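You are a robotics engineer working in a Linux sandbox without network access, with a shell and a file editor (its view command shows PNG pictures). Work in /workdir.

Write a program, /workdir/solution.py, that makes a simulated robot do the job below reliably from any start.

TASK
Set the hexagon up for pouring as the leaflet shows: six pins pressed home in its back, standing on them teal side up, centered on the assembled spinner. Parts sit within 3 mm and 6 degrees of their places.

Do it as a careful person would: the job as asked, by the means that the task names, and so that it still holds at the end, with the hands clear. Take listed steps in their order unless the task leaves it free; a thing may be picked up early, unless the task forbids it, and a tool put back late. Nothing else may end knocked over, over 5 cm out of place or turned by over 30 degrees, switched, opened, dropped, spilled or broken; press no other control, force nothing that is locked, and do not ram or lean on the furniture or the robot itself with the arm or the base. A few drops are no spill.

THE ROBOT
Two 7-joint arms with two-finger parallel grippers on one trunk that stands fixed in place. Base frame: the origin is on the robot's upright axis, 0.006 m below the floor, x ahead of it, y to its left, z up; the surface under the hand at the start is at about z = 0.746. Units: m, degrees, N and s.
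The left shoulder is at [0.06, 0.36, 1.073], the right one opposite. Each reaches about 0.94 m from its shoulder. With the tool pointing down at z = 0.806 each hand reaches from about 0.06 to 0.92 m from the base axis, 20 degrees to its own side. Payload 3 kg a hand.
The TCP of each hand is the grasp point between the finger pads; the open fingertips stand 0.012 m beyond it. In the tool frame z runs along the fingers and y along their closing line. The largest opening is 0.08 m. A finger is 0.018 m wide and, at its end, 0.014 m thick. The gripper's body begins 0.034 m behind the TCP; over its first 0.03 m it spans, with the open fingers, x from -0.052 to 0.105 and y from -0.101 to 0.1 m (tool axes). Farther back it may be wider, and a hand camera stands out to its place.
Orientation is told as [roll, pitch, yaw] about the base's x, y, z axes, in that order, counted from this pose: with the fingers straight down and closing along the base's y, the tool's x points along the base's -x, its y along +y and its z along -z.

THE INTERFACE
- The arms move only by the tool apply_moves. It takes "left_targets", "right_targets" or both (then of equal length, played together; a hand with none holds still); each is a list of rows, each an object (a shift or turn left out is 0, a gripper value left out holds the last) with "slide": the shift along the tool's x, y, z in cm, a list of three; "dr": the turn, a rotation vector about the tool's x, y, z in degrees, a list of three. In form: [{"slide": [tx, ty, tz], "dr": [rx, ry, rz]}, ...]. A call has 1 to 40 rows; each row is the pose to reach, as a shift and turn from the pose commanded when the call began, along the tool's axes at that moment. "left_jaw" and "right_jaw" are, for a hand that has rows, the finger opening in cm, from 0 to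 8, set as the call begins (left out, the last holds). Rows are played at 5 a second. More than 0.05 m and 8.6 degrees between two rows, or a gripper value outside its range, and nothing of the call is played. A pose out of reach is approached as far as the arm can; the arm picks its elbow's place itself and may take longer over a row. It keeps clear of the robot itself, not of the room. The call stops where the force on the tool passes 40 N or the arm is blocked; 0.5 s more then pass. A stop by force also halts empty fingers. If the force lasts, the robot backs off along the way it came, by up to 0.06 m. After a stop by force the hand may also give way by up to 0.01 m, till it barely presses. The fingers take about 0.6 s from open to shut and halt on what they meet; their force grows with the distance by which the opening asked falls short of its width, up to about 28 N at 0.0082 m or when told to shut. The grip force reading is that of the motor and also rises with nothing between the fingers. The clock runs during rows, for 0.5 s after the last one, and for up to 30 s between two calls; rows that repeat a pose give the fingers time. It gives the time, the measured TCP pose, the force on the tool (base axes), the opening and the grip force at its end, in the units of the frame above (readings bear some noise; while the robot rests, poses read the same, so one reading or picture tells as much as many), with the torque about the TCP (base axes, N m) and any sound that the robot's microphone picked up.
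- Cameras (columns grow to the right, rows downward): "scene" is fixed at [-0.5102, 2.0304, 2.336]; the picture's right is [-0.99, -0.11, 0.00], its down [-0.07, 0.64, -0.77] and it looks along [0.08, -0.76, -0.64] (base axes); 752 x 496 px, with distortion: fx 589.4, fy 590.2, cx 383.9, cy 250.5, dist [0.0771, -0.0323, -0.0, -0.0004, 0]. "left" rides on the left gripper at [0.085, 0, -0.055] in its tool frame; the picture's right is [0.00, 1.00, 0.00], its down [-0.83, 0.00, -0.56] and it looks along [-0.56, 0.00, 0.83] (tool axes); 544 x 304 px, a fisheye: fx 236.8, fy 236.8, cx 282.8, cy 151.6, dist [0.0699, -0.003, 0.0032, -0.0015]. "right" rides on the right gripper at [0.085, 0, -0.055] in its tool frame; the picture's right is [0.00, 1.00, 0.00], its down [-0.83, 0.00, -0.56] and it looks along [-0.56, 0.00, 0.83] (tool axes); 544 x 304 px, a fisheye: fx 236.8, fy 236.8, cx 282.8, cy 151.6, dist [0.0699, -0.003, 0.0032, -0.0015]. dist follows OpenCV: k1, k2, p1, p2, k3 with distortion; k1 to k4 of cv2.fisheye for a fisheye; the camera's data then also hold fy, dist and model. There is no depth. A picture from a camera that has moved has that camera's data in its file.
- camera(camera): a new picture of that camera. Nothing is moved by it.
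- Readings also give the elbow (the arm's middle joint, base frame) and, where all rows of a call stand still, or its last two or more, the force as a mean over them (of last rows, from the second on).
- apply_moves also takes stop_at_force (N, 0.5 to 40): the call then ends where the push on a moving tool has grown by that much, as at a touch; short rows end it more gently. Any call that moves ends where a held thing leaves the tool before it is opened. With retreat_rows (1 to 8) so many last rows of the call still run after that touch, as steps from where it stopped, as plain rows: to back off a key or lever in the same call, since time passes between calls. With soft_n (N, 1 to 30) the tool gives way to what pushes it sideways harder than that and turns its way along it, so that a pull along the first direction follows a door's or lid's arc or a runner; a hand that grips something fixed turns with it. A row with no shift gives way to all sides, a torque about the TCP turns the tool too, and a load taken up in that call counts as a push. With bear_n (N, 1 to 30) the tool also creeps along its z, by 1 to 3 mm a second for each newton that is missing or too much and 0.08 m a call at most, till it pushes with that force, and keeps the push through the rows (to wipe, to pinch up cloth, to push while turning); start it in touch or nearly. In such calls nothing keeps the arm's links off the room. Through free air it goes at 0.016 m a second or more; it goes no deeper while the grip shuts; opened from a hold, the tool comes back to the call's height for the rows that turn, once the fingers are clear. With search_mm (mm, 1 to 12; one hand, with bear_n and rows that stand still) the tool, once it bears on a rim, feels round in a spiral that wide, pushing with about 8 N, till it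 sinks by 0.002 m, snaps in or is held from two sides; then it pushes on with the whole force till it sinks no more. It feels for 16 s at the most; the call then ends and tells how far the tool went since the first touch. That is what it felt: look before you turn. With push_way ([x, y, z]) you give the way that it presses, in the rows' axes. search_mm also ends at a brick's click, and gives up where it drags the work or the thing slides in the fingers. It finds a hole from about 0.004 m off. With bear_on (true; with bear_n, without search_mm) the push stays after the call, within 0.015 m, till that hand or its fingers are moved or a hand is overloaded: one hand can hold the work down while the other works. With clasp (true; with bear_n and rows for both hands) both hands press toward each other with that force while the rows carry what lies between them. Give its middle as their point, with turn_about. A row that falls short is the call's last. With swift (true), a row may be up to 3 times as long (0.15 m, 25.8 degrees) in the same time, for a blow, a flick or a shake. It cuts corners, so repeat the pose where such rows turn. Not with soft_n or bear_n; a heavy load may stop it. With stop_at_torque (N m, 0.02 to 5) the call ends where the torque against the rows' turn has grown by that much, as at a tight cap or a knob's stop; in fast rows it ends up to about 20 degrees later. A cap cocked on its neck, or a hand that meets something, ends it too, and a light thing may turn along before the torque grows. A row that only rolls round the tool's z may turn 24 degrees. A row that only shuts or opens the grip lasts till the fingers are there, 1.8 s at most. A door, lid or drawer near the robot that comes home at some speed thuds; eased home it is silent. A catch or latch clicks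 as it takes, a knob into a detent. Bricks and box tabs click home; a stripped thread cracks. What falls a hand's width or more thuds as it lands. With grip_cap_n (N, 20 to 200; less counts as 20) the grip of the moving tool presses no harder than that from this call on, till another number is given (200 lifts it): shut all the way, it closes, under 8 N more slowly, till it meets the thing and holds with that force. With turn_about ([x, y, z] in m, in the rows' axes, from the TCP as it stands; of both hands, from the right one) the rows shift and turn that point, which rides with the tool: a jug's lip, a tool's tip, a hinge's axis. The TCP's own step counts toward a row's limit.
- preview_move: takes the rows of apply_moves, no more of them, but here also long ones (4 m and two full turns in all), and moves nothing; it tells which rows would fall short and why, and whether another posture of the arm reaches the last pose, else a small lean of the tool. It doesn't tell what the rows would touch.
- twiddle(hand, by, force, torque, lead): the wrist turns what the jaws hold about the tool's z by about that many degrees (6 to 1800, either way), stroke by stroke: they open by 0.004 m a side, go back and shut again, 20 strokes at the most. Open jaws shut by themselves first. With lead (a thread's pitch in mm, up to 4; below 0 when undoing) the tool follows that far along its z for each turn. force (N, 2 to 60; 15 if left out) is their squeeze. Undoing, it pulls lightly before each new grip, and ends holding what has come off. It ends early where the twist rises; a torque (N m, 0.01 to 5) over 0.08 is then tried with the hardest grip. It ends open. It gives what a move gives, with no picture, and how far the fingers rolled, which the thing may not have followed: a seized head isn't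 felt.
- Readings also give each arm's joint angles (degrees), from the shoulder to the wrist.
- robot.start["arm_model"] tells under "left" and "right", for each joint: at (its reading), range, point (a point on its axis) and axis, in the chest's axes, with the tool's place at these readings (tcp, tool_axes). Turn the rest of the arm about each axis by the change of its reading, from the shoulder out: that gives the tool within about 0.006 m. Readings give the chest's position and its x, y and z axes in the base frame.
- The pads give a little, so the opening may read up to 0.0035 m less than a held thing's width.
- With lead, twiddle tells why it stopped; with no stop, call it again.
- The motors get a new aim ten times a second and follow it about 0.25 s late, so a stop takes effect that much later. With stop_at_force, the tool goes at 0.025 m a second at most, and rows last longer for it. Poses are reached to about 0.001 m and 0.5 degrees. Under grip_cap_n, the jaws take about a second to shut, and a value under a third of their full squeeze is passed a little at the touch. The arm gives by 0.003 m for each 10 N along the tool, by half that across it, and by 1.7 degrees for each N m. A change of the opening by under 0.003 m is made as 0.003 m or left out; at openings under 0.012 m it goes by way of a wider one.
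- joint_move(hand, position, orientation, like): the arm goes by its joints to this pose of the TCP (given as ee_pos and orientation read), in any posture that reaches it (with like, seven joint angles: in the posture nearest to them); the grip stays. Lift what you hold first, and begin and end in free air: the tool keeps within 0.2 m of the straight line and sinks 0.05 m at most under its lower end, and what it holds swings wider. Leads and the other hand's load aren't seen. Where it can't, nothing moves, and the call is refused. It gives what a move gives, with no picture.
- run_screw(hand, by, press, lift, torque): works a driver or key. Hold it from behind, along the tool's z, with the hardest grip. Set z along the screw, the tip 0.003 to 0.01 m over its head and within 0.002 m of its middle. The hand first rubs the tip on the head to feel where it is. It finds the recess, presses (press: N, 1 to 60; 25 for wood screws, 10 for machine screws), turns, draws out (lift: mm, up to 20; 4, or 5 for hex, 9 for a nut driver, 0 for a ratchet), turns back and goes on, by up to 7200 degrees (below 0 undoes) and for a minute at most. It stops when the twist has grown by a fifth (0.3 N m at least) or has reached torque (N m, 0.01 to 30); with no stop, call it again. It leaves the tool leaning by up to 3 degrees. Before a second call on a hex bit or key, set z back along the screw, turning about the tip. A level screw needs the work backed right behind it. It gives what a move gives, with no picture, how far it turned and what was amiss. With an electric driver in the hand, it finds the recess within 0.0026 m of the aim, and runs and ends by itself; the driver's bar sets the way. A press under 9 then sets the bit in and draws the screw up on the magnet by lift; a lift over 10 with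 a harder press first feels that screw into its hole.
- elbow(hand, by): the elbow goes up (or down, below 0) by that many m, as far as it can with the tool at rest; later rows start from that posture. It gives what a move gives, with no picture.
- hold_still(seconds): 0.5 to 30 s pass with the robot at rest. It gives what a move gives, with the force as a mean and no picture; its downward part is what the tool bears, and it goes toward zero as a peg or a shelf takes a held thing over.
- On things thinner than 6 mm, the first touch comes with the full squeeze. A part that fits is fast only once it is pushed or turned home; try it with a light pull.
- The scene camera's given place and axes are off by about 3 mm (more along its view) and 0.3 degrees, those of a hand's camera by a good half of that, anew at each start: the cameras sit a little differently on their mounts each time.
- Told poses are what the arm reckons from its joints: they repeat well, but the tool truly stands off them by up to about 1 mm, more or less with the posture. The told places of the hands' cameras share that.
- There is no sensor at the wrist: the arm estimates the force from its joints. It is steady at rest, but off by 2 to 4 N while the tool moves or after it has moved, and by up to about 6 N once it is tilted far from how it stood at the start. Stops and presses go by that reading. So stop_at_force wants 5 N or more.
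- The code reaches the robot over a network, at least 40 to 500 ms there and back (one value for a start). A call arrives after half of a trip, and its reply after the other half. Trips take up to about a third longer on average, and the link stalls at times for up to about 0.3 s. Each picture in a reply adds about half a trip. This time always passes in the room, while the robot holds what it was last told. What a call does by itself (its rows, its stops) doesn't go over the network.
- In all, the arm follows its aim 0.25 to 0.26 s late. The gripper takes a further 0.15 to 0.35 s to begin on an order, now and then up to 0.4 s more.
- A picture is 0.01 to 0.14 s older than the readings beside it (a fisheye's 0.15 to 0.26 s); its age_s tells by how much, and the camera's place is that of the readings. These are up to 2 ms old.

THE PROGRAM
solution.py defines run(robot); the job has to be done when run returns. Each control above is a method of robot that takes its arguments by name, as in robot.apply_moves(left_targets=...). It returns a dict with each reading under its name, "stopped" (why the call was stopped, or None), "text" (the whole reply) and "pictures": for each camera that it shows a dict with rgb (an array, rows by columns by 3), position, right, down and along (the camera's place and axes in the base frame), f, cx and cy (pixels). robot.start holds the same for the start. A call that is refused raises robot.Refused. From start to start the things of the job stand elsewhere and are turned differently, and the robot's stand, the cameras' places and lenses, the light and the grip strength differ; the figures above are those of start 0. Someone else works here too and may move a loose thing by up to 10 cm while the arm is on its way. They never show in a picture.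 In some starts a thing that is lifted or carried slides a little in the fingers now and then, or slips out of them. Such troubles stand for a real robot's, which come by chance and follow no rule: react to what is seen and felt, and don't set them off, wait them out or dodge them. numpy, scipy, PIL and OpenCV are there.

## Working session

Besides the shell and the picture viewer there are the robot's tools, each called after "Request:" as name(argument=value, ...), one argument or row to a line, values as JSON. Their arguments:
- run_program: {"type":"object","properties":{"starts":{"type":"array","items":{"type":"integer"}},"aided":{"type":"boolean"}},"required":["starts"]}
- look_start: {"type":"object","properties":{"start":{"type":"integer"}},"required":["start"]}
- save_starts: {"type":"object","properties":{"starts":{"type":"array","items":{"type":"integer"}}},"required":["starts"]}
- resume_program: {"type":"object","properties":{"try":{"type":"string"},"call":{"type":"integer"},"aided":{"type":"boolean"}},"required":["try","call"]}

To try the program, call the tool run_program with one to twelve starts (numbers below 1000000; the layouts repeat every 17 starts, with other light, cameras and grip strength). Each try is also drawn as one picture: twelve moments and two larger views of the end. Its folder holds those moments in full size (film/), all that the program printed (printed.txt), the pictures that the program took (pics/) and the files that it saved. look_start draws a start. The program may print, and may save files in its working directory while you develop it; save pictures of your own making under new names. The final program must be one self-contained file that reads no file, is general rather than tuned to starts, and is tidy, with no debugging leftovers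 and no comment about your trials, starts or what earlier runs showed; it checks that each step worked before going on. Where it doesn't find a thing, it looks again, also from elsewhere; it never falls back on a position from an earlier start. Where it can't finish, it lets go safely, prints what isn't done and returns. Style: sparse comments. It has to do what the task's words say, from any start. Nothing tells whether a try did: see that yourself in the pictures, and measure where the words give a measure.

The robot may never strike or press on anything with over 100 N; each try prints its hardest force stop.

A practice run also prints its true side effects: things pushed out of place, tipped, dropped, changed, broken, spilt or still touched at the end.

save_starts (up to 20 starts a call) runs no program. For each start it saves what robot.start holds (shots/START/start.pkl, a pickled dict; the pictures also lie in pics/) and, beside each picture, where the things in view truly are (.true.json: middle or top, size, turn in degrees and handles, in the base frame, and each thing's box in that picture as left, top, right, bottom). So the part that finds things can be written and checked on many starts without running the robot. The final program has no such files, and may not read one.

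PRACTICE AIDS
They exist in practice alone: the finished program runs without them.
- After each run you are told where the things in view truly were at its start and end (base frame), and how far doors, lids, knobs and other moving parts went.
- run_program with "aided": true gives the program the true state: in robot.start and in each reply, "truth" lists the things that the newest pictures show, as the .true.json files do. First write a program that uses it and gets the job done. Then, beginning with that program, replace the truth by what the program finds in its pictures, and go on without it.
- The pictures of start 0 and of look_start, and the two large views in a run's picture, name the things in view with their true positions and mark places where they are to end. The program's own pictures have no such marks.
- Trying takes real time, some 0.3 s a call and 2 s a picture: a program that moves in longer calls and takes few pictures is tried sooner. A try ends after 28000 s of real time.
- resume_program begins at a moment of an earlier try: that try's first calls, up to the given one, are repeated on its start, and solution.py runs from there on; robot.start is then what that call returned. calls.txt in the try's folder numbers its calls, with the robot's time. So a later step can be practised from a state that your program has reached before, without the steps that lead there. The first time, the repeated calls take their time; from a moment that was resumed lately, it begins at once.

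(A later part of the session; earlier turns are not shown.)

View /workdir/m.png

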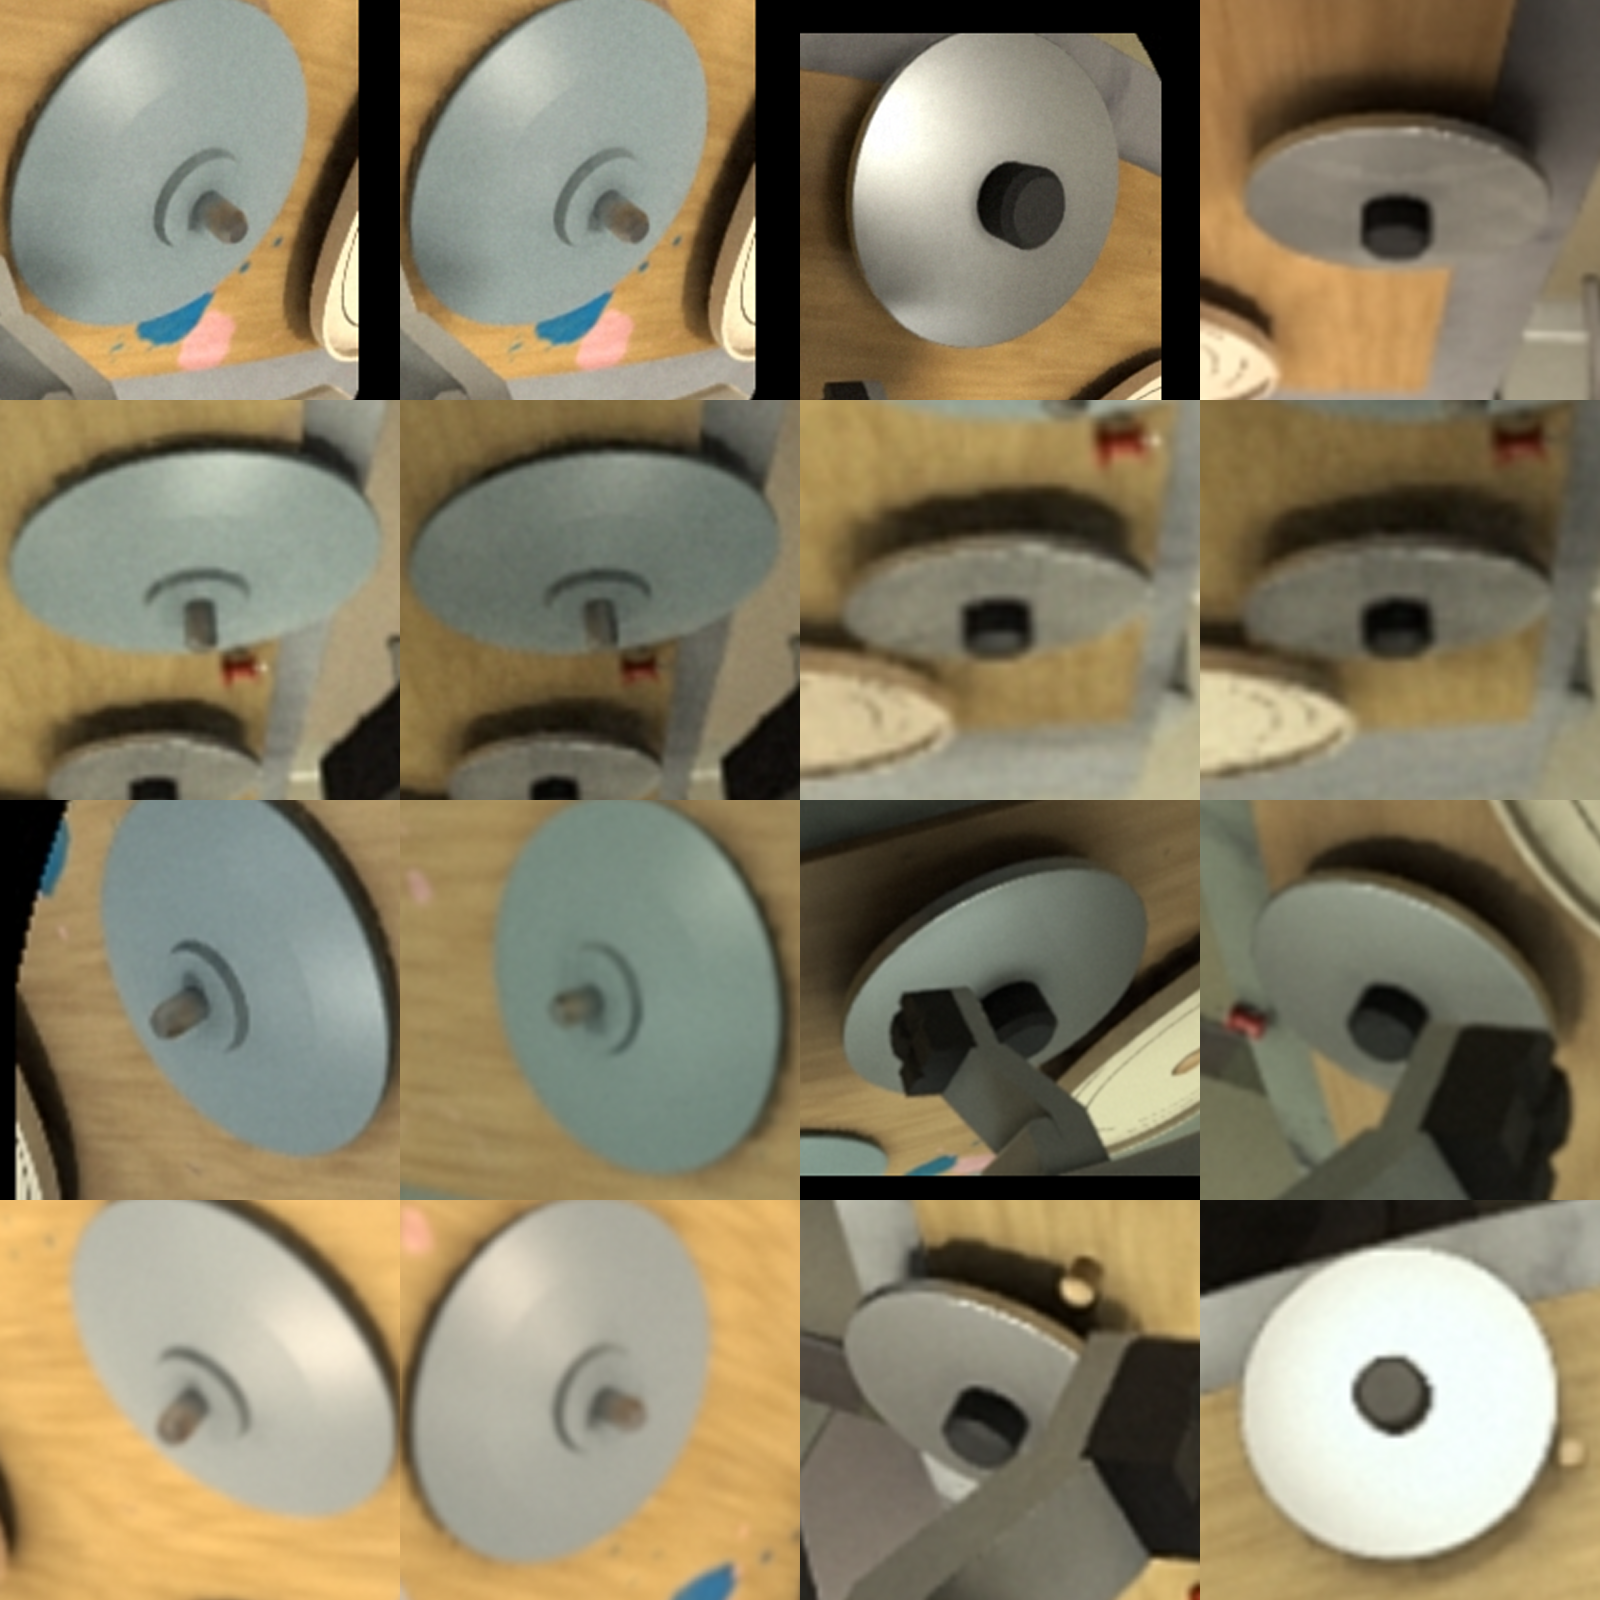

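```bash
cd /workdir && ls . src dev runs && cat src/a_geom.py
```

```text
.:
__pycache__
dev
m.png
m2.png
pics
runs
shots
solution.py
src
start0
truth.py

dev:
base.py
build.sh
ex1.py
ex2.py
ex3.py
ex4.py
ex5.py
ex6.py
ex7.py
lib.py
mont.py
mot.py
mounts.pkl
mounts.txt
pins.pkl
rec.py
t1.py
t10.py
t11.py
t2.py
t3.py
t4.py
t5.py
t6.py
t7.py
t8.py
t9.py
t_cal.py
t_cal2.py
tools.py

runs:
002_start1
003_start0
004_start0
005_start0
006_start0
007_start0
007_start1
007_start7
008_start0
008_start1
008_start7
009_start0
010_start18
010_start20
010_start26
010_start27
010_start29
010_start31
010_start32
010_start33
011_start18
012_start26
012_start33
013_start26
013_start33

src:
a_geom.py
b_rig.py
c_kit.py
d_pins.py
"""Pins into the hexagon's back, spinner put together, hexagon turned over and centred on it."""
import cv2
import numpy as np
from scipy.optimize import least_squares
from scipy.spatial.transform import Rotation

MM = 0.001
UP = np.array([0.0, 0.0, 1.0])
DOWNWARD = np.diag([-1.0, 1.0, -1.0])
HANDS = ("left", "right")


class Trouble(Exception):
    """A step did not work."""


# ---------------------------------------------------------------- geometry

def vec(*v):
    return np.array(v, float)


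def norm(v):
    return float(np.linalg.norm(v))


def unit(v):
    v = np.asarray(v, float)
    return v / (np.linalg.norm(v, axis=-1, keepdims=True) + 1e-12)


def heading(deg):
    a = np.radians(deg)
    return np.stack([np.cos(a), np.sin(a), 0 * a], -1)


def bearing(v):
    return float(np.degrees(np.arctan2(v[1], v[0])))


def wrap(deg, period=360.0):
    return (deg + period / 2) % period - period / 2


def at_height(p, z):
    return vec(p[0], p[1], z)


def apart(p, q):
    return norm(np.asarray(p)[:2] - np.asarray(q)[:2])


def turn(axis, deg):
    return Rotation.from_rotvec(unit(axis) * np.radians(deg)).as_matrix()


def rpy(roll, pitch, yaw):
    return Rotation.from_euler("xyz", [roll, pitch, yaw], degrees=True).as_matrix() @ DOWNWARD


def down(yaw):
    return rpy(0, 0, yaw)


def axes(z, x):
    z = unit(z)
    x = unit(x - z * (z @ x))
    return np.column_stack([x, np.cross(z, x), z])


def angle_between(A, B):
    return float(np.degrees(Rotation.from_matrix(A.T @ B).magnitude()))


def tilt_of(n):
    return float(np.degrees(np.arccos(np.clip(abs(unit(n)[2]), 0, 1))))


# ---------------------------------------------------------------- cameras

class View:
    """A fisheye picture with its place; the columns of R are right, down and along."""

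    def __init__(self, picture, mount):
        self.rgb = picture["rgb"].astype(np.float32)
        self.grey = self.rgb.mean(2)
        soft = cv2.GaussianBlur(self.rgb, (0, 0), 0.6) + 6
        self.red = np.log(soft[..., 0] / soft[..., 1])
        self.f = vec(picture["f"], picture["fy"])
        self.c = vec(picture["cx"], picture["cy"])
        self.k = np.asarray(picture["dist"], float)
        told = np.column_stack([picture[k] for k in ("right", "down", "along")])
        self.told = vec(*picture["position"]), Rotation.from_matrix(told).as_matrix()
        self.blind = np.zeros(self.rgb.shape[:2], bool)
        self.remount(mount)

    def remount(self, mount):
        p, R = self.told
        self.p, self.R = p + R @ mount[:3], R @ Rotation.from_rotvec(mount[3:]).as_matrix()

    def _stretch(self, t):
        t2 = t * t
        return 1 + t2 * (self.k[0] + t2 * (self.k[1] + t2 * (self.k[2] + t2 * self.k[3])))

    def project(self, P):
        q = (np.asarray(P) - self.p) @ self.R
        r = np.hypot(q[..., 0], q[..., 1]) + 1e-12
        t = np.minimum(np.arctan2(r, q[..., 2]), 1.45)
        return self.c + self.f * q[..., :2] * (t * self._stretch(t) / r)[..., None]

    def rays(self, uv):
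        q = (np.asarray(uv, float) - self.c) / self.f
        r = np.linalg.norm(q, axis=-1) + 1e-12
        t = r.copy()
        for _ in range(8):
            t = r / self._stretch(t)
        return np.concatenate([q * (np.sin(t) / r)[..., None], np.cos(t)[..., None]], -1) @ self.R.T

    def on_plane(self, uv, z):
        d = self.rays(uv)
        return self.p + d * ((z - self.p[2]) / np.minimum(d[..., 2], -1e-3))[..., None]

    def sees(self, uv, margin=2):
        h, w = self.blind.shape
        u, v = uv[..., 0], uv[..., 1]
        inside = (u > margin) & (u < w - 1 - margin) & (v > margin) & (v < h - 1 - margin)
        inside &= np.linalg.norm((uv - self.c) / self.f, axis=-1) < 1.12
        return inside & ~self.blind[np.clip(v, 0, h - 1).astype(int), np.clip(u, 0, w - 1).astype(int)]


def sample(image, uv):
    uv = uv.astype(np.float32)
    return cv2.remap(image, uv[..., 0], uv[..., 1], cv2.INTER_LINEAR, borderMode=cv2.BORDER_REPLICATE)


def segment(a, b, n):
    """Points on an edge, and points a little farther along it."""
    a, b = np.asarray(a, float), np.asarray(b, float)
    P = a + np.outer((np.arange(n) + 0.5) / n, b - a)
    return P, P + unit(b - a) * 0.1 * MM


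def joined(parts):
    return np.concatenate([p for p, _ in parts]), np.concatenate([q for _, q in parts])


def any_edge(view, line):
    profile = sample(view.rgb, line)
    return np.linalg.norm(profile[:, 6:-2] + profile[:, 5:-3] - profile[:, 3:-5] - profile[:, 2:-6], axis=2)


def brighter_outside(view, line):
    profile = sample(view.grey, line)
    return profile[:, 6:-2] + profile[:, 5:-3] - profile[:, 3:-5] - profile[:, 2:-6]


def dark_line(view, line):
    profile = cv2.blur(sample(view.grey, line), (3, 1))
    return 2 * (np.minimum(profile[:, 8:], profile[:, :-8]) - profile[:, 4:-4])


def find_edges(view, uv, ahead, reach, response):
    """The nearest strong edges across a drawn outline: their places, normals and strengths."""
    t = unit(ahead - uv)
    n = np.stack([t[:, 1], -t[:, 0]], 1)
    s = np.arange(-reach - 3, reach + 3.01, 0.5)
    line = uv[:, None] + s[None, :, None] * n[:, None]
    g = sum(response(view, line + k * t[:, None]) for k in (-1, 0, 1)) / 3
    s = s[4:-4]
    i = np.argmax((g * np.exp(-0.5 * (s / (1.2 * reach)) ** 2))[:, 2:-2], 1) + 2
    rows = np.arange(len(i))
    i = np.clip(i + (g[rows, i + 1] > g[rows, i]) - (g[rows, i - 1] > g[rows, i]), 1, len(s) - 2)
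    a, b, c = g[rows, i - 1], g[rows, i], g[rows, i + 1]
    offset = s[i] + 0.5 * np.clip(0.5 * (a - c) / np.minimum(a - 2 * b + c, -1e-6), -1, 1)
    seen = view.sees(uv + reach * n) & view.sees(uv - reach * n)
    return uv + offset[:, None] * n, n, np.where(seen, b, np.nan)


def fit_edges(views, model, x0, sigma, reaches, response=any_edge):
    """Fits model(x, view), edges in space, to the pictures; sigma is the doubt in x0.

    Returns x and the share of the visible edges that were met.
    """
    x0, sigma = np.asarray(x0, float), np.asarray(sigma, float)
    y = np.zeros(len(x0))
    share = 0.0
    for reach in reaches:
        found = [find_edges(v, *[v.project(P) for P in model(x0 + y * sigma, v)], reach, response) for v in views]
        strength = np.concatenate([s for _, _, s in found])
        good = np.nan_to_num(strength) > 6
        if good.sum() < 8:
            return x0, 0.0

        def misses(y):
            parts = []
            for v, (e, n, _) in zip(views, found):
                P = model(x0 + y * sigma, v)[0]
                parts.append(((v.project(P) - e) * n).sum(1))
            return np.concatenate(parts)[good]

        r = misses(y)
        J = np.column_stack([(misses(y + 1e-3 * d) - r) / 1e-3 for d in np.eye(len(y))])
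        dy = np.zeros(len(y))
        for scale in (0.6, 0.4, 0.25, 0.15, 0.15):
            w = 1 / (1 + ((r + J @ dy) / max(scale * reach, 0.4)) ** 2)
            dy = -np.linalg.solve(J.T @ (J * w[:, None]) + np.eye(len(y)), J.T @ (w * r) + y)
        y = y + dy
        share = float((np.abs(misses(y)) < 0.9).sum() / (~np.isnan(strength)).sum())
    return x0 + y * sigma, share
```

```bash
cd /workdir && cat src/b_rig.py src/c_kit.py
```

```text
# ---------------------------------------------------------------- the robot

SHOULDER = {"left": vec(0.06, 0.36, 1.073), "right": vec(0.06, -0.36, 1.073)}
SIDE = {"left": 1, "right": -1}
CAMERA_AT = vec(0.085, 0, -0.055)
CAMERA_PITCH = 34.25


def other(hand):
    return HANDS[hand == "left"]


def swing_and_yaw(R):
    """Splits an orientation into a lean (a rotation vector) and a turn about the upright."""
    axis = np.cross(-UP, R[:, 2])
    swing = unit(axis) * np.arctan2(norm(axis), -R[2, 2])
    return swing, bearing(-(Rotation.from_rotvec(-swing).as_matrix() @ R)[:, 0])


def wrist_turn(hand, p, R):
    """How far the last joint is from the middle of its range."""
    wrist = p - 0.2 * R[:, 2]
    return wrap(swing_and_yaw(R)[1] - bearing(wrist - SHOULDER[hand]) + 45 * SIDE[hand])


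def eye(target, distance, yaw, slant):
    """The hand's pose that shows target well clear of the fingers, seen slant degrees off the upright."""
    R = rpy(0, CAMERA_PITCH - 10 - slant, yaw)
    sight = heading(yaw) * np.sin(np.radians(slant)) - UP * np.cos(np.radians(slant))
    return target - distance * sight - R @ CAMERA_AT, R


def in_reach(hand, p, R):
    d = p - 0.207 * R[:, 2] - SHOULDER[hand]
    return 0.215 < norm(d - 0.088 * unit(d - R[:, 2] * (d @ R[:, 2]))) < 0.705


def hand_pieces(opening):
    """The fingers and the gripper's body as convex pieces, in the tool's frame."""
    def slab(z, x, y0, y1, side):
        return [(sx * x * MM, side * (opening / 2 + y * MM), z * MM) for sx in (-1, 1) for y in (y0, y1)]

    pieces = []
    for side in (-1, 1):
        pieces.append(slab(12, 9, 0, 12, side) + slab(-3, 9, 0, 15, side))
        pieces.append(slab(-3, 9.5, 2, 15, side) + slab(-34, 11, 9, 27, side))
    return [np.array(p) for p in pieces]


def cover(view, pieces, pose, mask, margin=0):
    p, R = pose
    for piece in pieces:
        between = (piece[:, None] + piece[None]).reshape(-1, 3) / 2
        hull = cv2.convexHull(np.round(view.project(p + between @ R.T)).astype(np.int32))
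        cv2.fillConvexPoly(mask, hull, 1)
        if margin:
            cv2.polylines(mask, [hull], True, 1, 2 * margin + 1)


def mask_fingers(view):
    mask = np.zeros(view.blind.shape, np.uint8)
    body = [np.array([(x, y + dy, z) for x in (-0.024, 0.024) for dy in (0, 0.02) for z in (-0.034, -0.045)])
            for y in np.arange(-0.1, 0.09, 0.02)]
    cover(view, hand_pieces(view.opening) + body, view.tool, mask, 2)
    view.blind = mask > 0


class Rig:
    """Moves the arms to poses in the base frame and takes pictures."""

    def __init__(self, robot):
        self.robot = robot
        self.reply = robot.start
        self.aim = {h: self.pose(h) for h in HANDS}
        self.mount = {h: np.zeros(6) for h in HANDS}

    def pose(self, hand):
        return vec(*self.reply[hand + "_ee_pos"]), rpy(*self.reply[hand + "_orientation"])

    def opening(self, hand):
        return float(self.reply[hand + "_opening"])

    def force(self, hand):
        return vec(*self.reply[hand + "_wrist_force"])

    def rows(self, hand, poses):
        p0, R0 = self.aim[hand]
        return [{"slide": (100 * (p - p0) @ R0).tolist(),
                 "dr": Rotation.from_matrix(R0.T @ R).as_rotvec(degrees=True).tolist()} for p, R in poses]

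    def play(self, paths, jaws=None, **options):
        """Plays paths of poses; returns why it was stopped, or None."""
        count = max(len(path) for path in paths.values())
        paths = {h: path + path[-1:] * (count - len(path)) for h, path in paths.items()}
        for first in range(0, count, 40):
            part = {h: path[first:first + 40] for h, path in paths.items()}
            call = {h + "_targets": self.rows(h, path) for h, path in part.items()}
            call.update({h + "_jaw": 100 * float(j) for h, j in (jaws or {}).items() if j is not None})
            self.reply = self.robot.apply_moves(**call, **options)
            stopped = self.reply["stopped"] or ("out of reach" if "out of reach" in self.reply["text"] else None)
            for h, path in part.items():
                self.aim[h] = self.pose(h) if stopped or "bear_n" in options else path[-1]
            if stopped:
                return stopped
        return None

    def line(self, hand, p=None, R=None, step=0.04, start=None):
        """Poses along a straight line, eased at both ends; the wrist turns the way that it can."""
        p0, R0 = start or self.aim[hand]
        p, R = p0 if p is None else np.asarray(p, float), R0 if R is None else R
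        (s0, y0), (s1, y1) = swing_and_yaw(R0), swing_and_yaw(R)
        spin = wrap(y1 - y0)
        if abs(spin) > 20:
            spin += 360 * round((wrist_turn(hand, p, R) - wrist_turn(hand, p0, R0) - spin) / 360)
        count = max(norm(p - p0) / min(step, 0.04), (abs(spin) + np.degrees(norm(s1 - s0))) / 7)
        count = int(np.ceil(count + 1e-6))
        weights = np.r_[0.4, np.ones(count - 1), 0.6] if count > 1 else np.ones(1)
        return [(p0 + t * (p - p0), Rotation.from_rotvec(s0 + t * (s1 - s0)).as_matrix() @ down(y0 + t * spin))
                for t in np.cumsum(weights) / weights.sum()]

    def route(self, hand, poses, step=0.04):
        path = [self.aim[hand]]
        for p, R in poses:
            path += self.line(hand, p, R, step, path[-1])
        return path[1:]

    def reaches(self, hand, poses):
        path = self.route(hand, poses)
        path = path[::-max(3, -(-len(path) // 40))][::-1]
        return self.robot.preview_move(**{hand + "_targets": self.rows(hand, path)})

    def move(self, hand, p=None, R=None, step=0.04, jaw=None, rest=1, **options):
        path = self.line(hand, p, R, step)
        return self.play({hand: path + path[-1:] * rest}, {hand: jaw}, **options)

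    def shift(self, hand, d, **options):
        return self.move(hand, self.aim[hand][0] + d, **options)

    def grip(self, hand, opening, rows=5):
        self.play({hand: [self.aim[hand]] * rows}, {hand: opening})
        return self.opening(hand)

    def look(self, hand):
        view = View(self.robot.camera(camera=hand)["pictures"][hand], self.mount[hand])
        view.hand, view.tool, view.opening = hand, self.pose(hand), self.opening(hand)
        mask_fingers(view)
        return view


# ---------------------------------------------------------------- finding the kit
# Sizes are in mm for a kit of scale 1; heights are over the board's top.

APOTHEM, BORDER, RECESS, THICK = 85.0, 77.8, 60.0, 16.3
PLATTER_R, PLATTER_RINGS, PLATTER_FLOOR = 111.0, (75.5, 91.0), 19.0


def ring(c, r, n):
    a = np.arange(n) * 360 / n
    return c + r * heading(a), c + r * heading(a - 0.1)


def polygon(corners, n, trim=0.06):
    following = np.roll(corners, -1, 0)
    return joined([segment(a + trim * (b - a), b - trim * (b - a), n) for a, b in zip(corners, following)])


def hexagon_corners(c, yaw, apothem):
    return c + apothem / np.cos(np.pi / 6) * heading(yaw + 60 * np.arange(6))


def hexagon_back(x, view=None):
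    """x: middle of the top, yaw, scale."""
    return joined([polygon(hexagon_corners(x[:3], x[3], a * MM * x[4]), 10) for a in (APOTHEM, BORDER, RECESS)])


def platter_rings(x, view=None):
    """x: middle of the floor, yaw, scale."""
    return joined([ring(x[:3], r * MM * x[4], 60) for r in PLATTER_RINGS])


def pad_edges(opening):
    """The black pads' outline as the hand's camera sees it, in the tool's frame."""
    x, y, back, tip = 9.6, 9.2, -4.6, 9.3
    edges = [((x, y, back + 2), (x, y, tip - 2)), ((x, 7, tip), (x, 2, tip)), ((-x, 2, back), (-x, 7, back)),
             ((3 - x, y, back), (x - 2, y, back)), ((-x, 0.7, back + 5), (-x, 0.7, back + 1))]
    edges = np.array(edges) * MM + vec(0, opening / 2, 0)
    return joined([segment(b, a, 6) for a, b in edges] + [segment(a, b, 6) for a, b in edges * vec(1, -1, 1)])


def seat_camera(views, mount):
    """Shifts the camera's mount until the open pads are drawn where the pictures show them."""
    def model(shift, view):
        view.remount(np.r_[shift, mount[3:]])
        return tuple(view.tool[0] + P @ view.tool[1].T for P in pad_edges(view.opening))

    def contrast(shift):
        uv, ahead = (views[0].project(P) for P in model(shift, views[0]))
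        n = unit(ahead - uv)[:, ::-1] * vec(2, -2)
        outside, inside = np.log(sample(views[0].grey, np.stack([uv + n, uv - n])) + 15)
        return np.minimum(outside - inside, 0.7).sum()

    blinds = [v.blind for v in views]
    for v in views:
        v.blind = np.zeros_like(v.blind)
    guess = max(np.mgrid[-6:7, -6:7, -6:7:3].reshape(3, -1).T * MM, key=contrast)
    shift, share = fit_edges(views, model, guess, [10 * MM] * 3, (3, 2, 2), brighter_outside)
    for v, blind in zip(views, blinds):
        v.blind = blind
    return shift if share > 0.5 else mount[:3]


def calibrate(views, model, x, response):
    """Finds how a camera sits on its hand, along with the place and size of the thing that it shows."""
    def seen_with(x, view):
        view.remount(np.r_[mount[:3], x[:3]])
        return model(x[3:])

    mount = np.zeros(6)
    for reaches in ((9, 7, 5, 3), (3, 2), (2, 2)):
        mount[:3] = seat_camera(views, mount)
        sigma = [0.003] * 3 + [10 * MM] * 3 + [3, 0.05]
        fit, share = fit_edges(views, seen_with, np.r_[mount[3:], x], sigma, reaches, response)
        mount[3:], x = fit[:3], fit[3:]
    return mount, x, share
```

```bash
cd /workdir && cat src/d_pins.py dev/rec.py dev/build.sh dev/lib.py dev/ex7.py
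```

```text
# ---------------------------------------------------------------- finding pins

HEAD, NEEDLE, PIN_R = 16.0, 8.0, 7.0
PIN_PROFILE = [(0.2, 5.8), (1.2, 6.1), (3.2, 6.1), (4.4, 4.0), (11.7, 4.0), (14.9, 6.4), (15.8, 6.4)]


def distance_table(profile):
    """Signed distance to the head's surface, over the length from its top (-20 to 36) and the radius."""
    grid = np.stack(np.meshgrid(np.arange(-20, 36, 0.1), np.arange(0, 30, 0.1)), -1)
    points = np.array([(0, 0)] + profile + [(profile[-1][0], 0)], float)
    gap = np.inf
        t = np.clip((grid - a) @ (b - a) / norm(b - a) ** 2, 0, 1)
        gap = np.minimum(gap, np.linalg.norm(grid - a - t[..., None] * (b - a), axis=-1))
    inside = grid[..., 1] < np.interp(grid[..., 0], *np.array(profile).T, left=0, right=0)
    return np.where(inside, -gap, gap).astype(np.float32)


PIN_TABLE = distance_table(PIN_PROFILE)


class Pin:
    """c is the middle of the head; n points along the needle."""

    def __init__(self, c, n, scale, miss=0.0):
        self.c, self.n, self.scale, self.miss = np.asarray(c, float), unit(n), scale, miss

    def at(self, mm):
        """The point on the axis so far from the head's top."""
        return self.c + self.n * (mm - HEAD / 2) * MM * self.scale

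    def silhouette(self, origin, rays, soft, bloat=0.0):
        w = (origin + rays * (rays @ (self.c - origin))[:, None] - self.c) / (MM * self.scale)
        t = np.arange(-10.5, 10.6, 0.7)
        a = (w @ self.n)[:, None] + (rays @ self.n)[:, None] * t
        r = np.sqrt(np.maximum((w * w).sum(1)[:, None] + t * t - a * a, 0))
        gap = sample(PIN_TABLE, np.stack([a + HEAD / 2 + 20, r], -1) * 10).min(1)
        return 0.5 - 0.5 * np.tanh((gap - bloat) / soft)


def red_above_ground(view, size):
    """How much redder a picture is than the ground around things of up to size pixels."""
    disc = cv2.getStructuringElement(cv2.MORPH_ELLIPSE, (int(size) | 1,) * 2)
    return view.red - cv2.morphologyEx(cv2.blur(view.red, (3, 3)), cv2.MORPH_OPEN, disc)


def red_spots(view, z):
    """Rays to the pin-sized red spots of a picture, for pins at about the height z."""
    lift = red_above_ground(view, np.clip(22 * MM * view.f[0] / (view.p[2] - z), 11, 51))
    count, labels, stats, middles = cv2.connectedComponentsWithStats(((lift > 0.22) & ~view.blind).astype(np.uint8))
    spots = []
    for i in range(1, count):
        place = view.on_plane(middles[i], z)
        area = stats[i, 4] * (norm(place - view.p) / view.f[0] / MM) ** 2
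        if 50 < area < 900 and stats[i, 4] > 8 and view.sees(middles[i], 4) and norm(place - view.p) < 0.7 \
                and lift[labels == i].max() > 0.33 and np.median(view.rgb[labels == i, 0]) > 25:
            spots.append(place)
    return spots


class Patch:
    """The part of a picture around a pin, as rays and how red each is from 0 to 1."""

    def __init__(self, view, c, radius=15 * MM):
        pixel = norm(c - view.p) / view.f[0]
        reach = int(radius / pixel)
        uv = np.mgrid[-reach:reach + 1, -reach:reach + 1].reshape(2, -1).T
        uv = uv[(np.linalg.norm(uv, axis=1) <= reach) & (uv.sum(1) % 2 == 0)] + np.round(view.project(c)).astype(int)
        self.uv = uv[view.sees(uv, 0)]
        red = view.red[self.uv[:, 1], self.uv[:, 0]] if len(self.uv) > 50 else np.zeros(len(self.uv))
        self.shows_pin = len(red) > 50 and np.percentile(red, 95) - np.percentile(red, 35) > 0.3
        if self.shows_pin:
            middle = (np.percentile(red, 95) + np.percentile(red, 35)) / 2
            ground, pin = np.percentile(red[red < middle], 70), np.percentile(red[red > middle], 35)
            self.share = np.clip((red - ground) / (pin - ground), 0, 1)
        self.origin, self.rays, self.soft = view.p, view.rays(self.uv), 1.1 * pixel / MM

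    def middle(self):
        return unit(self.share ** 2 @ self.rays)

    def errors(self, pin, bloat=0.0):
        return pin.silhouette(self.origin, self.rays, self.soft, bloat) - self.share


def refine_pin(patches, pin, sigma, rounds=8):
    """Fits a pin to its red silhouettes; sigma holds the doubts in its place (x, y, z) and in its direction."""
    side = unit(np.cross(pin.n, UP + vec(1e-3, 2e-3, 0)))
    sigma = np.r_[sigma, 0.2]

    def varied(y):
        x = y * sigma
        return Pin(pin.c + x[:3], pin.n + x[3] * side + x[4] * np.cross(side, pin.n), pin.scale), x[5]

    def errors(y):
        return np.concatenate([p.errors(*varied(y)) for p in patches])

    y = np.zeros(6)
    steps = vec(0.1 * MM, 0.1 * MM, 0.1 * MM, 0.015, 0.015, 0.1) / sigma
    for _ in range(rounds):
        r = errors(y)
        J = np.column_stack([(errors(y + d) - r) / d.sum() for d in np.diag(steps)])
        w = 6 / (1 + (r / 0.5) ** 2)
        dy = np.linalg.solve(J.T @ (J * w[:, None]) + np.eye(6), J.T @ (w * r) + y)
        y -= dy
        if np.abs(dy / steps).max() < 0.3:
            break
    best = varied(y)[0]
    best.miss = float((errors(y) ** 2).sum() / sum(p.share.sum() for p in patches))
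    return best


def needle_shows(views, pin):
    """How much less red it is where the needle would be than beside it."""
    total = 0.0
    for view in views:
        along = np.array([pin.at(a) for a in np.arange(HEAD + 1, HEAD + NEEDLE - 1.5, 0.5)])
        side = unit(np.cross(pin.n, pin.c - view.p)) * 2 * MM
        red = sample(view.red, view.project(np.stack([along, along + side, along - side])))
        total += np.clip(np.minimum(red[1], red[2]) - red[0], -0.1, 0.3).mean()
    return total / len(views)


def crossing(origins, rays, near, weight=0.02):
    """The point nearest to some lines, drawn a little toward near."""
    across = [np.eye(3) - np.outer(d, d) for d in rays]
    return np.linalg.solve(sum(across) + weight ** 2 * np.eye(3),
                           sum(A @ o for A, o in zip(across, origins)) + weight ** 2 * near)


def find_pin(views, near, scale):
    """The pin near a point, however it lies, from pictures taken from different places."""
    c = near
    for radius in (20 * MM, 15 * MM, 15 * MM):
        patches = [Patch(v, c, radius) for v in views]
        if not all(p.shows_pin for p in patches):
            return None
        c = crossing([p.origin for p in patches], [p.middle() for p in patches], c)
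    ways = [UP, -UP] + [heading(a) + UP * rise for rise in (0, 0.8, -0.8) for a in range(0, 360, 40 if rise else 20)]
    ways.sort(key=lambda n: sum((p.errors(Pin(c, n, scale)) ** 2).sum() for p in patches))
    sigma = [3 * MM] * 3 + [0.5] * 2
    fits = [refine_pin(patches, Pin(c, n, scale), sigma, 5) for n in ways[:3]]
    best = min(fits, key=lambda pin: pin.miss)
    fits = [refine_pin(patches, Pin(best.c, sign * best.n, scale), sigma) for sign in (1, -1)]
    return min(fits, key=lambda pin: pin.miss - 0.3 * needle_shows(views, pin))


import pickle as _pickle
class Recorder:
    def __init__(s, robot):
        s._r=robot; s.start=robot.start; s.Refused=robot.Refused; s.n=0; s.truth=robot.start.get('truth',[]); s.f=open('rec.pkl','wb'); s._dump('start',{},robot.start)
    def _dump(s,name,kw,r):
        if isinstance(r,dict):
            r=dict(r)
            if r.get('pictures'): r['pictures']={c:{**p,'rgb':cv2.imencode('.png',p['rgb'])[1]} for c,p in r['pictures'].items()}
        _pickle.dump((name,kw,r),s.f); s.f.flush()
    def __getattr__(s,name):
        def call(**kw):
            s.n+=1
            try: r=getattr(s._r,name)(**kw)
            except s.Refused as e:
                s._dump(name,kw,'REFUSED '+str(e)); print(s.n,'REFUSED',name,e); raise
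            s._dump(name,kw,r)
            if name=='camera': s.truth=r.get('truth',[])
            if r.get('stopped'): print(s.n,'stopped:',r['stopped'])
            return r
        return call
    def tr(s,name,near=None,say=True):
        L=[t for t in s.truth if t['name'].endswith(name) and 'centre' in t]
        if near is not None: L.sort(key=lambda t:np.linalg.norm(np.array(t['centre'])-near))
        if L:
            if say: print('   TRUTH',name,L[0]['centre'],L[0].get('yaw'),L[0].get('tilt'),L[0].get('foot_top_z'))
            return L[0]
def say(rig,h,tag):
    r=rig.reply; p,R=rig.pose(h); c,C=rig.aim[h]
    extra=[l[:200] for l in r['text'].split('\n') if not l.startswith(('left','right','time','chest'))]
    print(rig.robot.n,tag,h[0],r[h+'_ee_pos'],r[h+'_orientation'],'e',np.round((p-c)*1000,1),round(angle_between(C,R),1),'F',r[h+'_wrist_force'],'op',r[h+'_opening'],'q',[int(v) for v in r[h+'_joint angles']],r['time'],extra or '')
import builtins as _b
_logf=open('log.txt','w') if __name__!='__offline__' else None
def print(*a,**k): _b.print(*a,**k,file=_logf,flush=True)
cd /workdir; (cat src/*.py dev/rec.py; echo -n "MOUNTS="; cat dev/mounts.txt; cat dev/$1.py) > solution.py
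import sys,pickle,glob,os,time,json
for f in sorted(glob.glob('/workdir/src/*.py')): exec(compile(open(f).read(),f,'exec'))
def records(d):
    f=open(d+'/rec.pkl','rb'); out=[]
    while True:
        try: name,kw,r=pickle.load(f)
        except (EOFError,pickle.UnpicklingError): return out
        if isinstance(r,dict) and r.get('pictures'):
            for p in r['pictures'].values(): p['rgb']=cv2.imdecode(p['rgb'],1)
        out.append((name,kw,r))
def views(d,mount=None):
    out=[]; last=None
    for n,(name,kw,r) in enumerate(records(d)):
        if isinstance(r,dict) and 'left_ee_pos' in r: last=r
        if name=='camera' and kw['camera']!='scene':
            h=kw['camera']; v=View(r['pictures'][h],np.zeros(6) if mount is None else mount[h])
            v.hand=h; v.tool=(vec(*last[h+'_ee_pos']),rpy(*last[h+'_orientation'])); v.opening=last[h+'_opening']; v.truth=r.get('truth',[]); v.n=n
            if 'mask_fingers' in globals(): mask_fingers(v)
            out.append(v)
    return out
def truth(V,name):
    for v in V:
        for t in v.truth:
            if t['name'].endswith(name) and 'centre' in t: return t
def save(f,im): cv2.imwrite(f,np.ascontiguousarray(np.clip(im,0,255).astype(np.uint8)[:,:,::-1]))
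def mont(f,ims,cols):
    ims=[np.dstack([i]*3) if i.ndim==2 else i for i in ims]
    h=max(i.shape[0] for i in ims); w=max(i.shape[1] for i in ims); M=np.zeros((h*(-(-len(ims)//cols)),w*cols,3))
    for k,i in enumerate(ims): M[h*(k//cols):h*(k//cols)+i.shape[0],w*(k%cols):w*(k%cols)+i.shape[1]]=i
    save(f,M)
def crop(v,P,r=30,z=5,im=None):
    uv=v.project(P); a=(np.arange(2*r*z)+.5)/z-r; A,B=np.meshgrid(a+uv[0],a+uv[1])
    return cv2.remap(v.rgb if im is None else im.astype(np.float32),A.astype(np.float32),B.astype(np.float32),cv2.INTER_CUBIC)
np.set_printoptions(suppress=True,linewidth=200,precision=3)

PARK={'left':(vec(0.4,0.5,1.05),down(0)),'right':(vec(0.4,-0.55,1.05),down(0))}
def inhand(g,h,pin,tag):
    p,R=g.pose(h); print('   ',tag,'mid',np.round((pin.at(12)-p)@R*1000,1),'n',np.round(pin.n@R,3),'miss',round(pin.miss,3))
def tr(g,h,near):
    t=g.robot.tr('pin',near,False); p,R=g.pose(h)
    if t: print('    truth mid in',h,np.round((vec(*t['centre'])-p)@R*1000,1),'tilt',t['tilt'],t['foot_top_z'])
def settle(g,h,p,R,**k):
    g.move(h,p,R,**k); q,Q=g.pose(h)
    if norm(p-q)>0.0003: g.shift(h,p-q)
def brief(g,h,tag):
    print(tag,np.round((g.pose(h)[0]-g.aim[h][0])*1000,1),g.force(h),g.opening(h),'SNAP' if 'snap' in g.reply['text'] else '',g.reply['stopped'] or '')
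def run(robot):
    try: go(robot)
    except Exception:
        import traceback; print(traceback.format_exc())
def go(robot):
    robot=Recorder(robot); g=Rig(robot); S=26 if robot.tr('foot')['centre'][0]>0.6 else 33; m=MOUNTS[S]; g.mount={h:vec(*m[h]) for h in HANDS}; X=vec(*m['hex']); k=X[4]; board=X[2]-THICK*MM*k
    g.move('right',*PARK['right'])
    jobs={26:[((0.568,0.017),16,(0,0)),((0.69,-0.044),16,(2,0)),((0.553,-0.232),16,(0,3.2))],33:[((0.495,0.099),13,(1.5,0)),((0.482,-0.083),13,(0,2.5)),((0.551,-0.189),16,(3.2,0))]}[S]
    a0=26.5
    for i,(xy,depth,off) in enumerate(jobs):
        print('=== pin',i,depth,off)
        c=vec(*xy,board+0.007); V=[]
        for dy in (0.04,-0.04):
            p,R=eye(c,0.13,0,12); g.move('left',p+[0,dy,0],R,rest=2,jaw=0.05); V.append(g.look('left'))
        pin=find_pin(V,c,k)
        n=unit(at_height(pin.n,0)); R=axes(-UP,n); p=at_height(pin.at(16)+n*0.0105,board+0.0135)
        if abs(wrist_turn('left',p,R))>158: print('yaw'); continue
        g.move('left',p+[0,0,0.04],R,jaw=0.012)
        settle(g,'left',p+[0,0,0.018],R)
        g.shift('left',vec(0,0,-0.018),step=0.006,stop_at_force=8)
        if g.reply['stopped']: g.shift('left',vec(0,0,0.1)); continue
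        g.grip('left',0)
        g.shift('left',vec(0,0,0.1))
        RA=rpy(0,-45,-90); pA=vec(0.5,-0.03,0.93); g.move('left',pA,RA)
        RB=rpy(0,-45,90); c=pA+RA@vec(-0.0105-8*MM*k,0,0.0065); V=[]
        g.move('right',c-RB[:,2]*0.12,RB,jaw=0.06)
        for d in (vec(0.0,0.035,-0.04),vec(0.0,-0.035,-0.04)):
            g.move('right',c+RB@d,RB,rest=2); V.append(g.look('right'))
        pin=Pin(c,RB[:,2],k)
        for it in range(2): pin=refine_pin([Patch(v,pin.c) for v in V],pin,[3*MM]*3+[0.1]*2)
        inhand(g,'left',pin,'seen by right, in left'); tr(g,'left',c)
        pB=pin.at(depth)-RB[:,2]*0.012
        settle(g,'right',pB-RB[:,2]*0.022,RB,jaw=0.024)
        g.shift('right',RB[:,2]*0.022,step=0.006); brief(g,'right','at'); inhand(g,'right',pin,'before')
        g.grip('right',0); brief(g,'right','grip')
        g.grip('left',0.012); g.move('left',pA-RA[:,2]*0.08+RB[:,2]*0.02); g.move('left',vec(0.45,0.25,1.03),down(0))
        hole=X[:3]+83.4*MM*k*heading(X[3]+60*(i+2)); R=down(20); p=hole+UP*((HEAD+NEEDLE-depth)*k+12+2)*MM+R@vec(*off,0)*MM
        g.move('right',p+[0,0,0.06],R); v=g.look('right'); tr(g,'right',hole)
        q,Q=g.pose('right'); held=refine_pin([Patch(v,q+Q@vec(0,0,(20-depth)*MM))],Pin(q+Q@vec(0,0,(20-depth)*MM),Q[:,2],k),[1*MM]*3+[0.2]*2); inhand(g,'right',held,'mono')
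        settle(g,'right',p+[0,0,0.002],R); g.look('right')
        for j in range(8):
            g.shift('right',vec(0,0,-0.0025 if j else -0.005),step=0.002); brief(g,'right','tip %.1f'%((g.pose('right')[0][2]-X[2])*1000-12-(24-depth)*k))
            if 'snap' in g.reply['text'] or g.force('right')[2]>26: break
        g.look('right'); tr(g,'right',hole); robot.tr('panel')
        g.grip('right',0.03); g.shift('right',vec(0,0,0.05)); g.look('right'); robot.tr('pin',hole); print('hole',hole)
        g.move('right',vec(0.5,-0.4,1.0),down(0))
```

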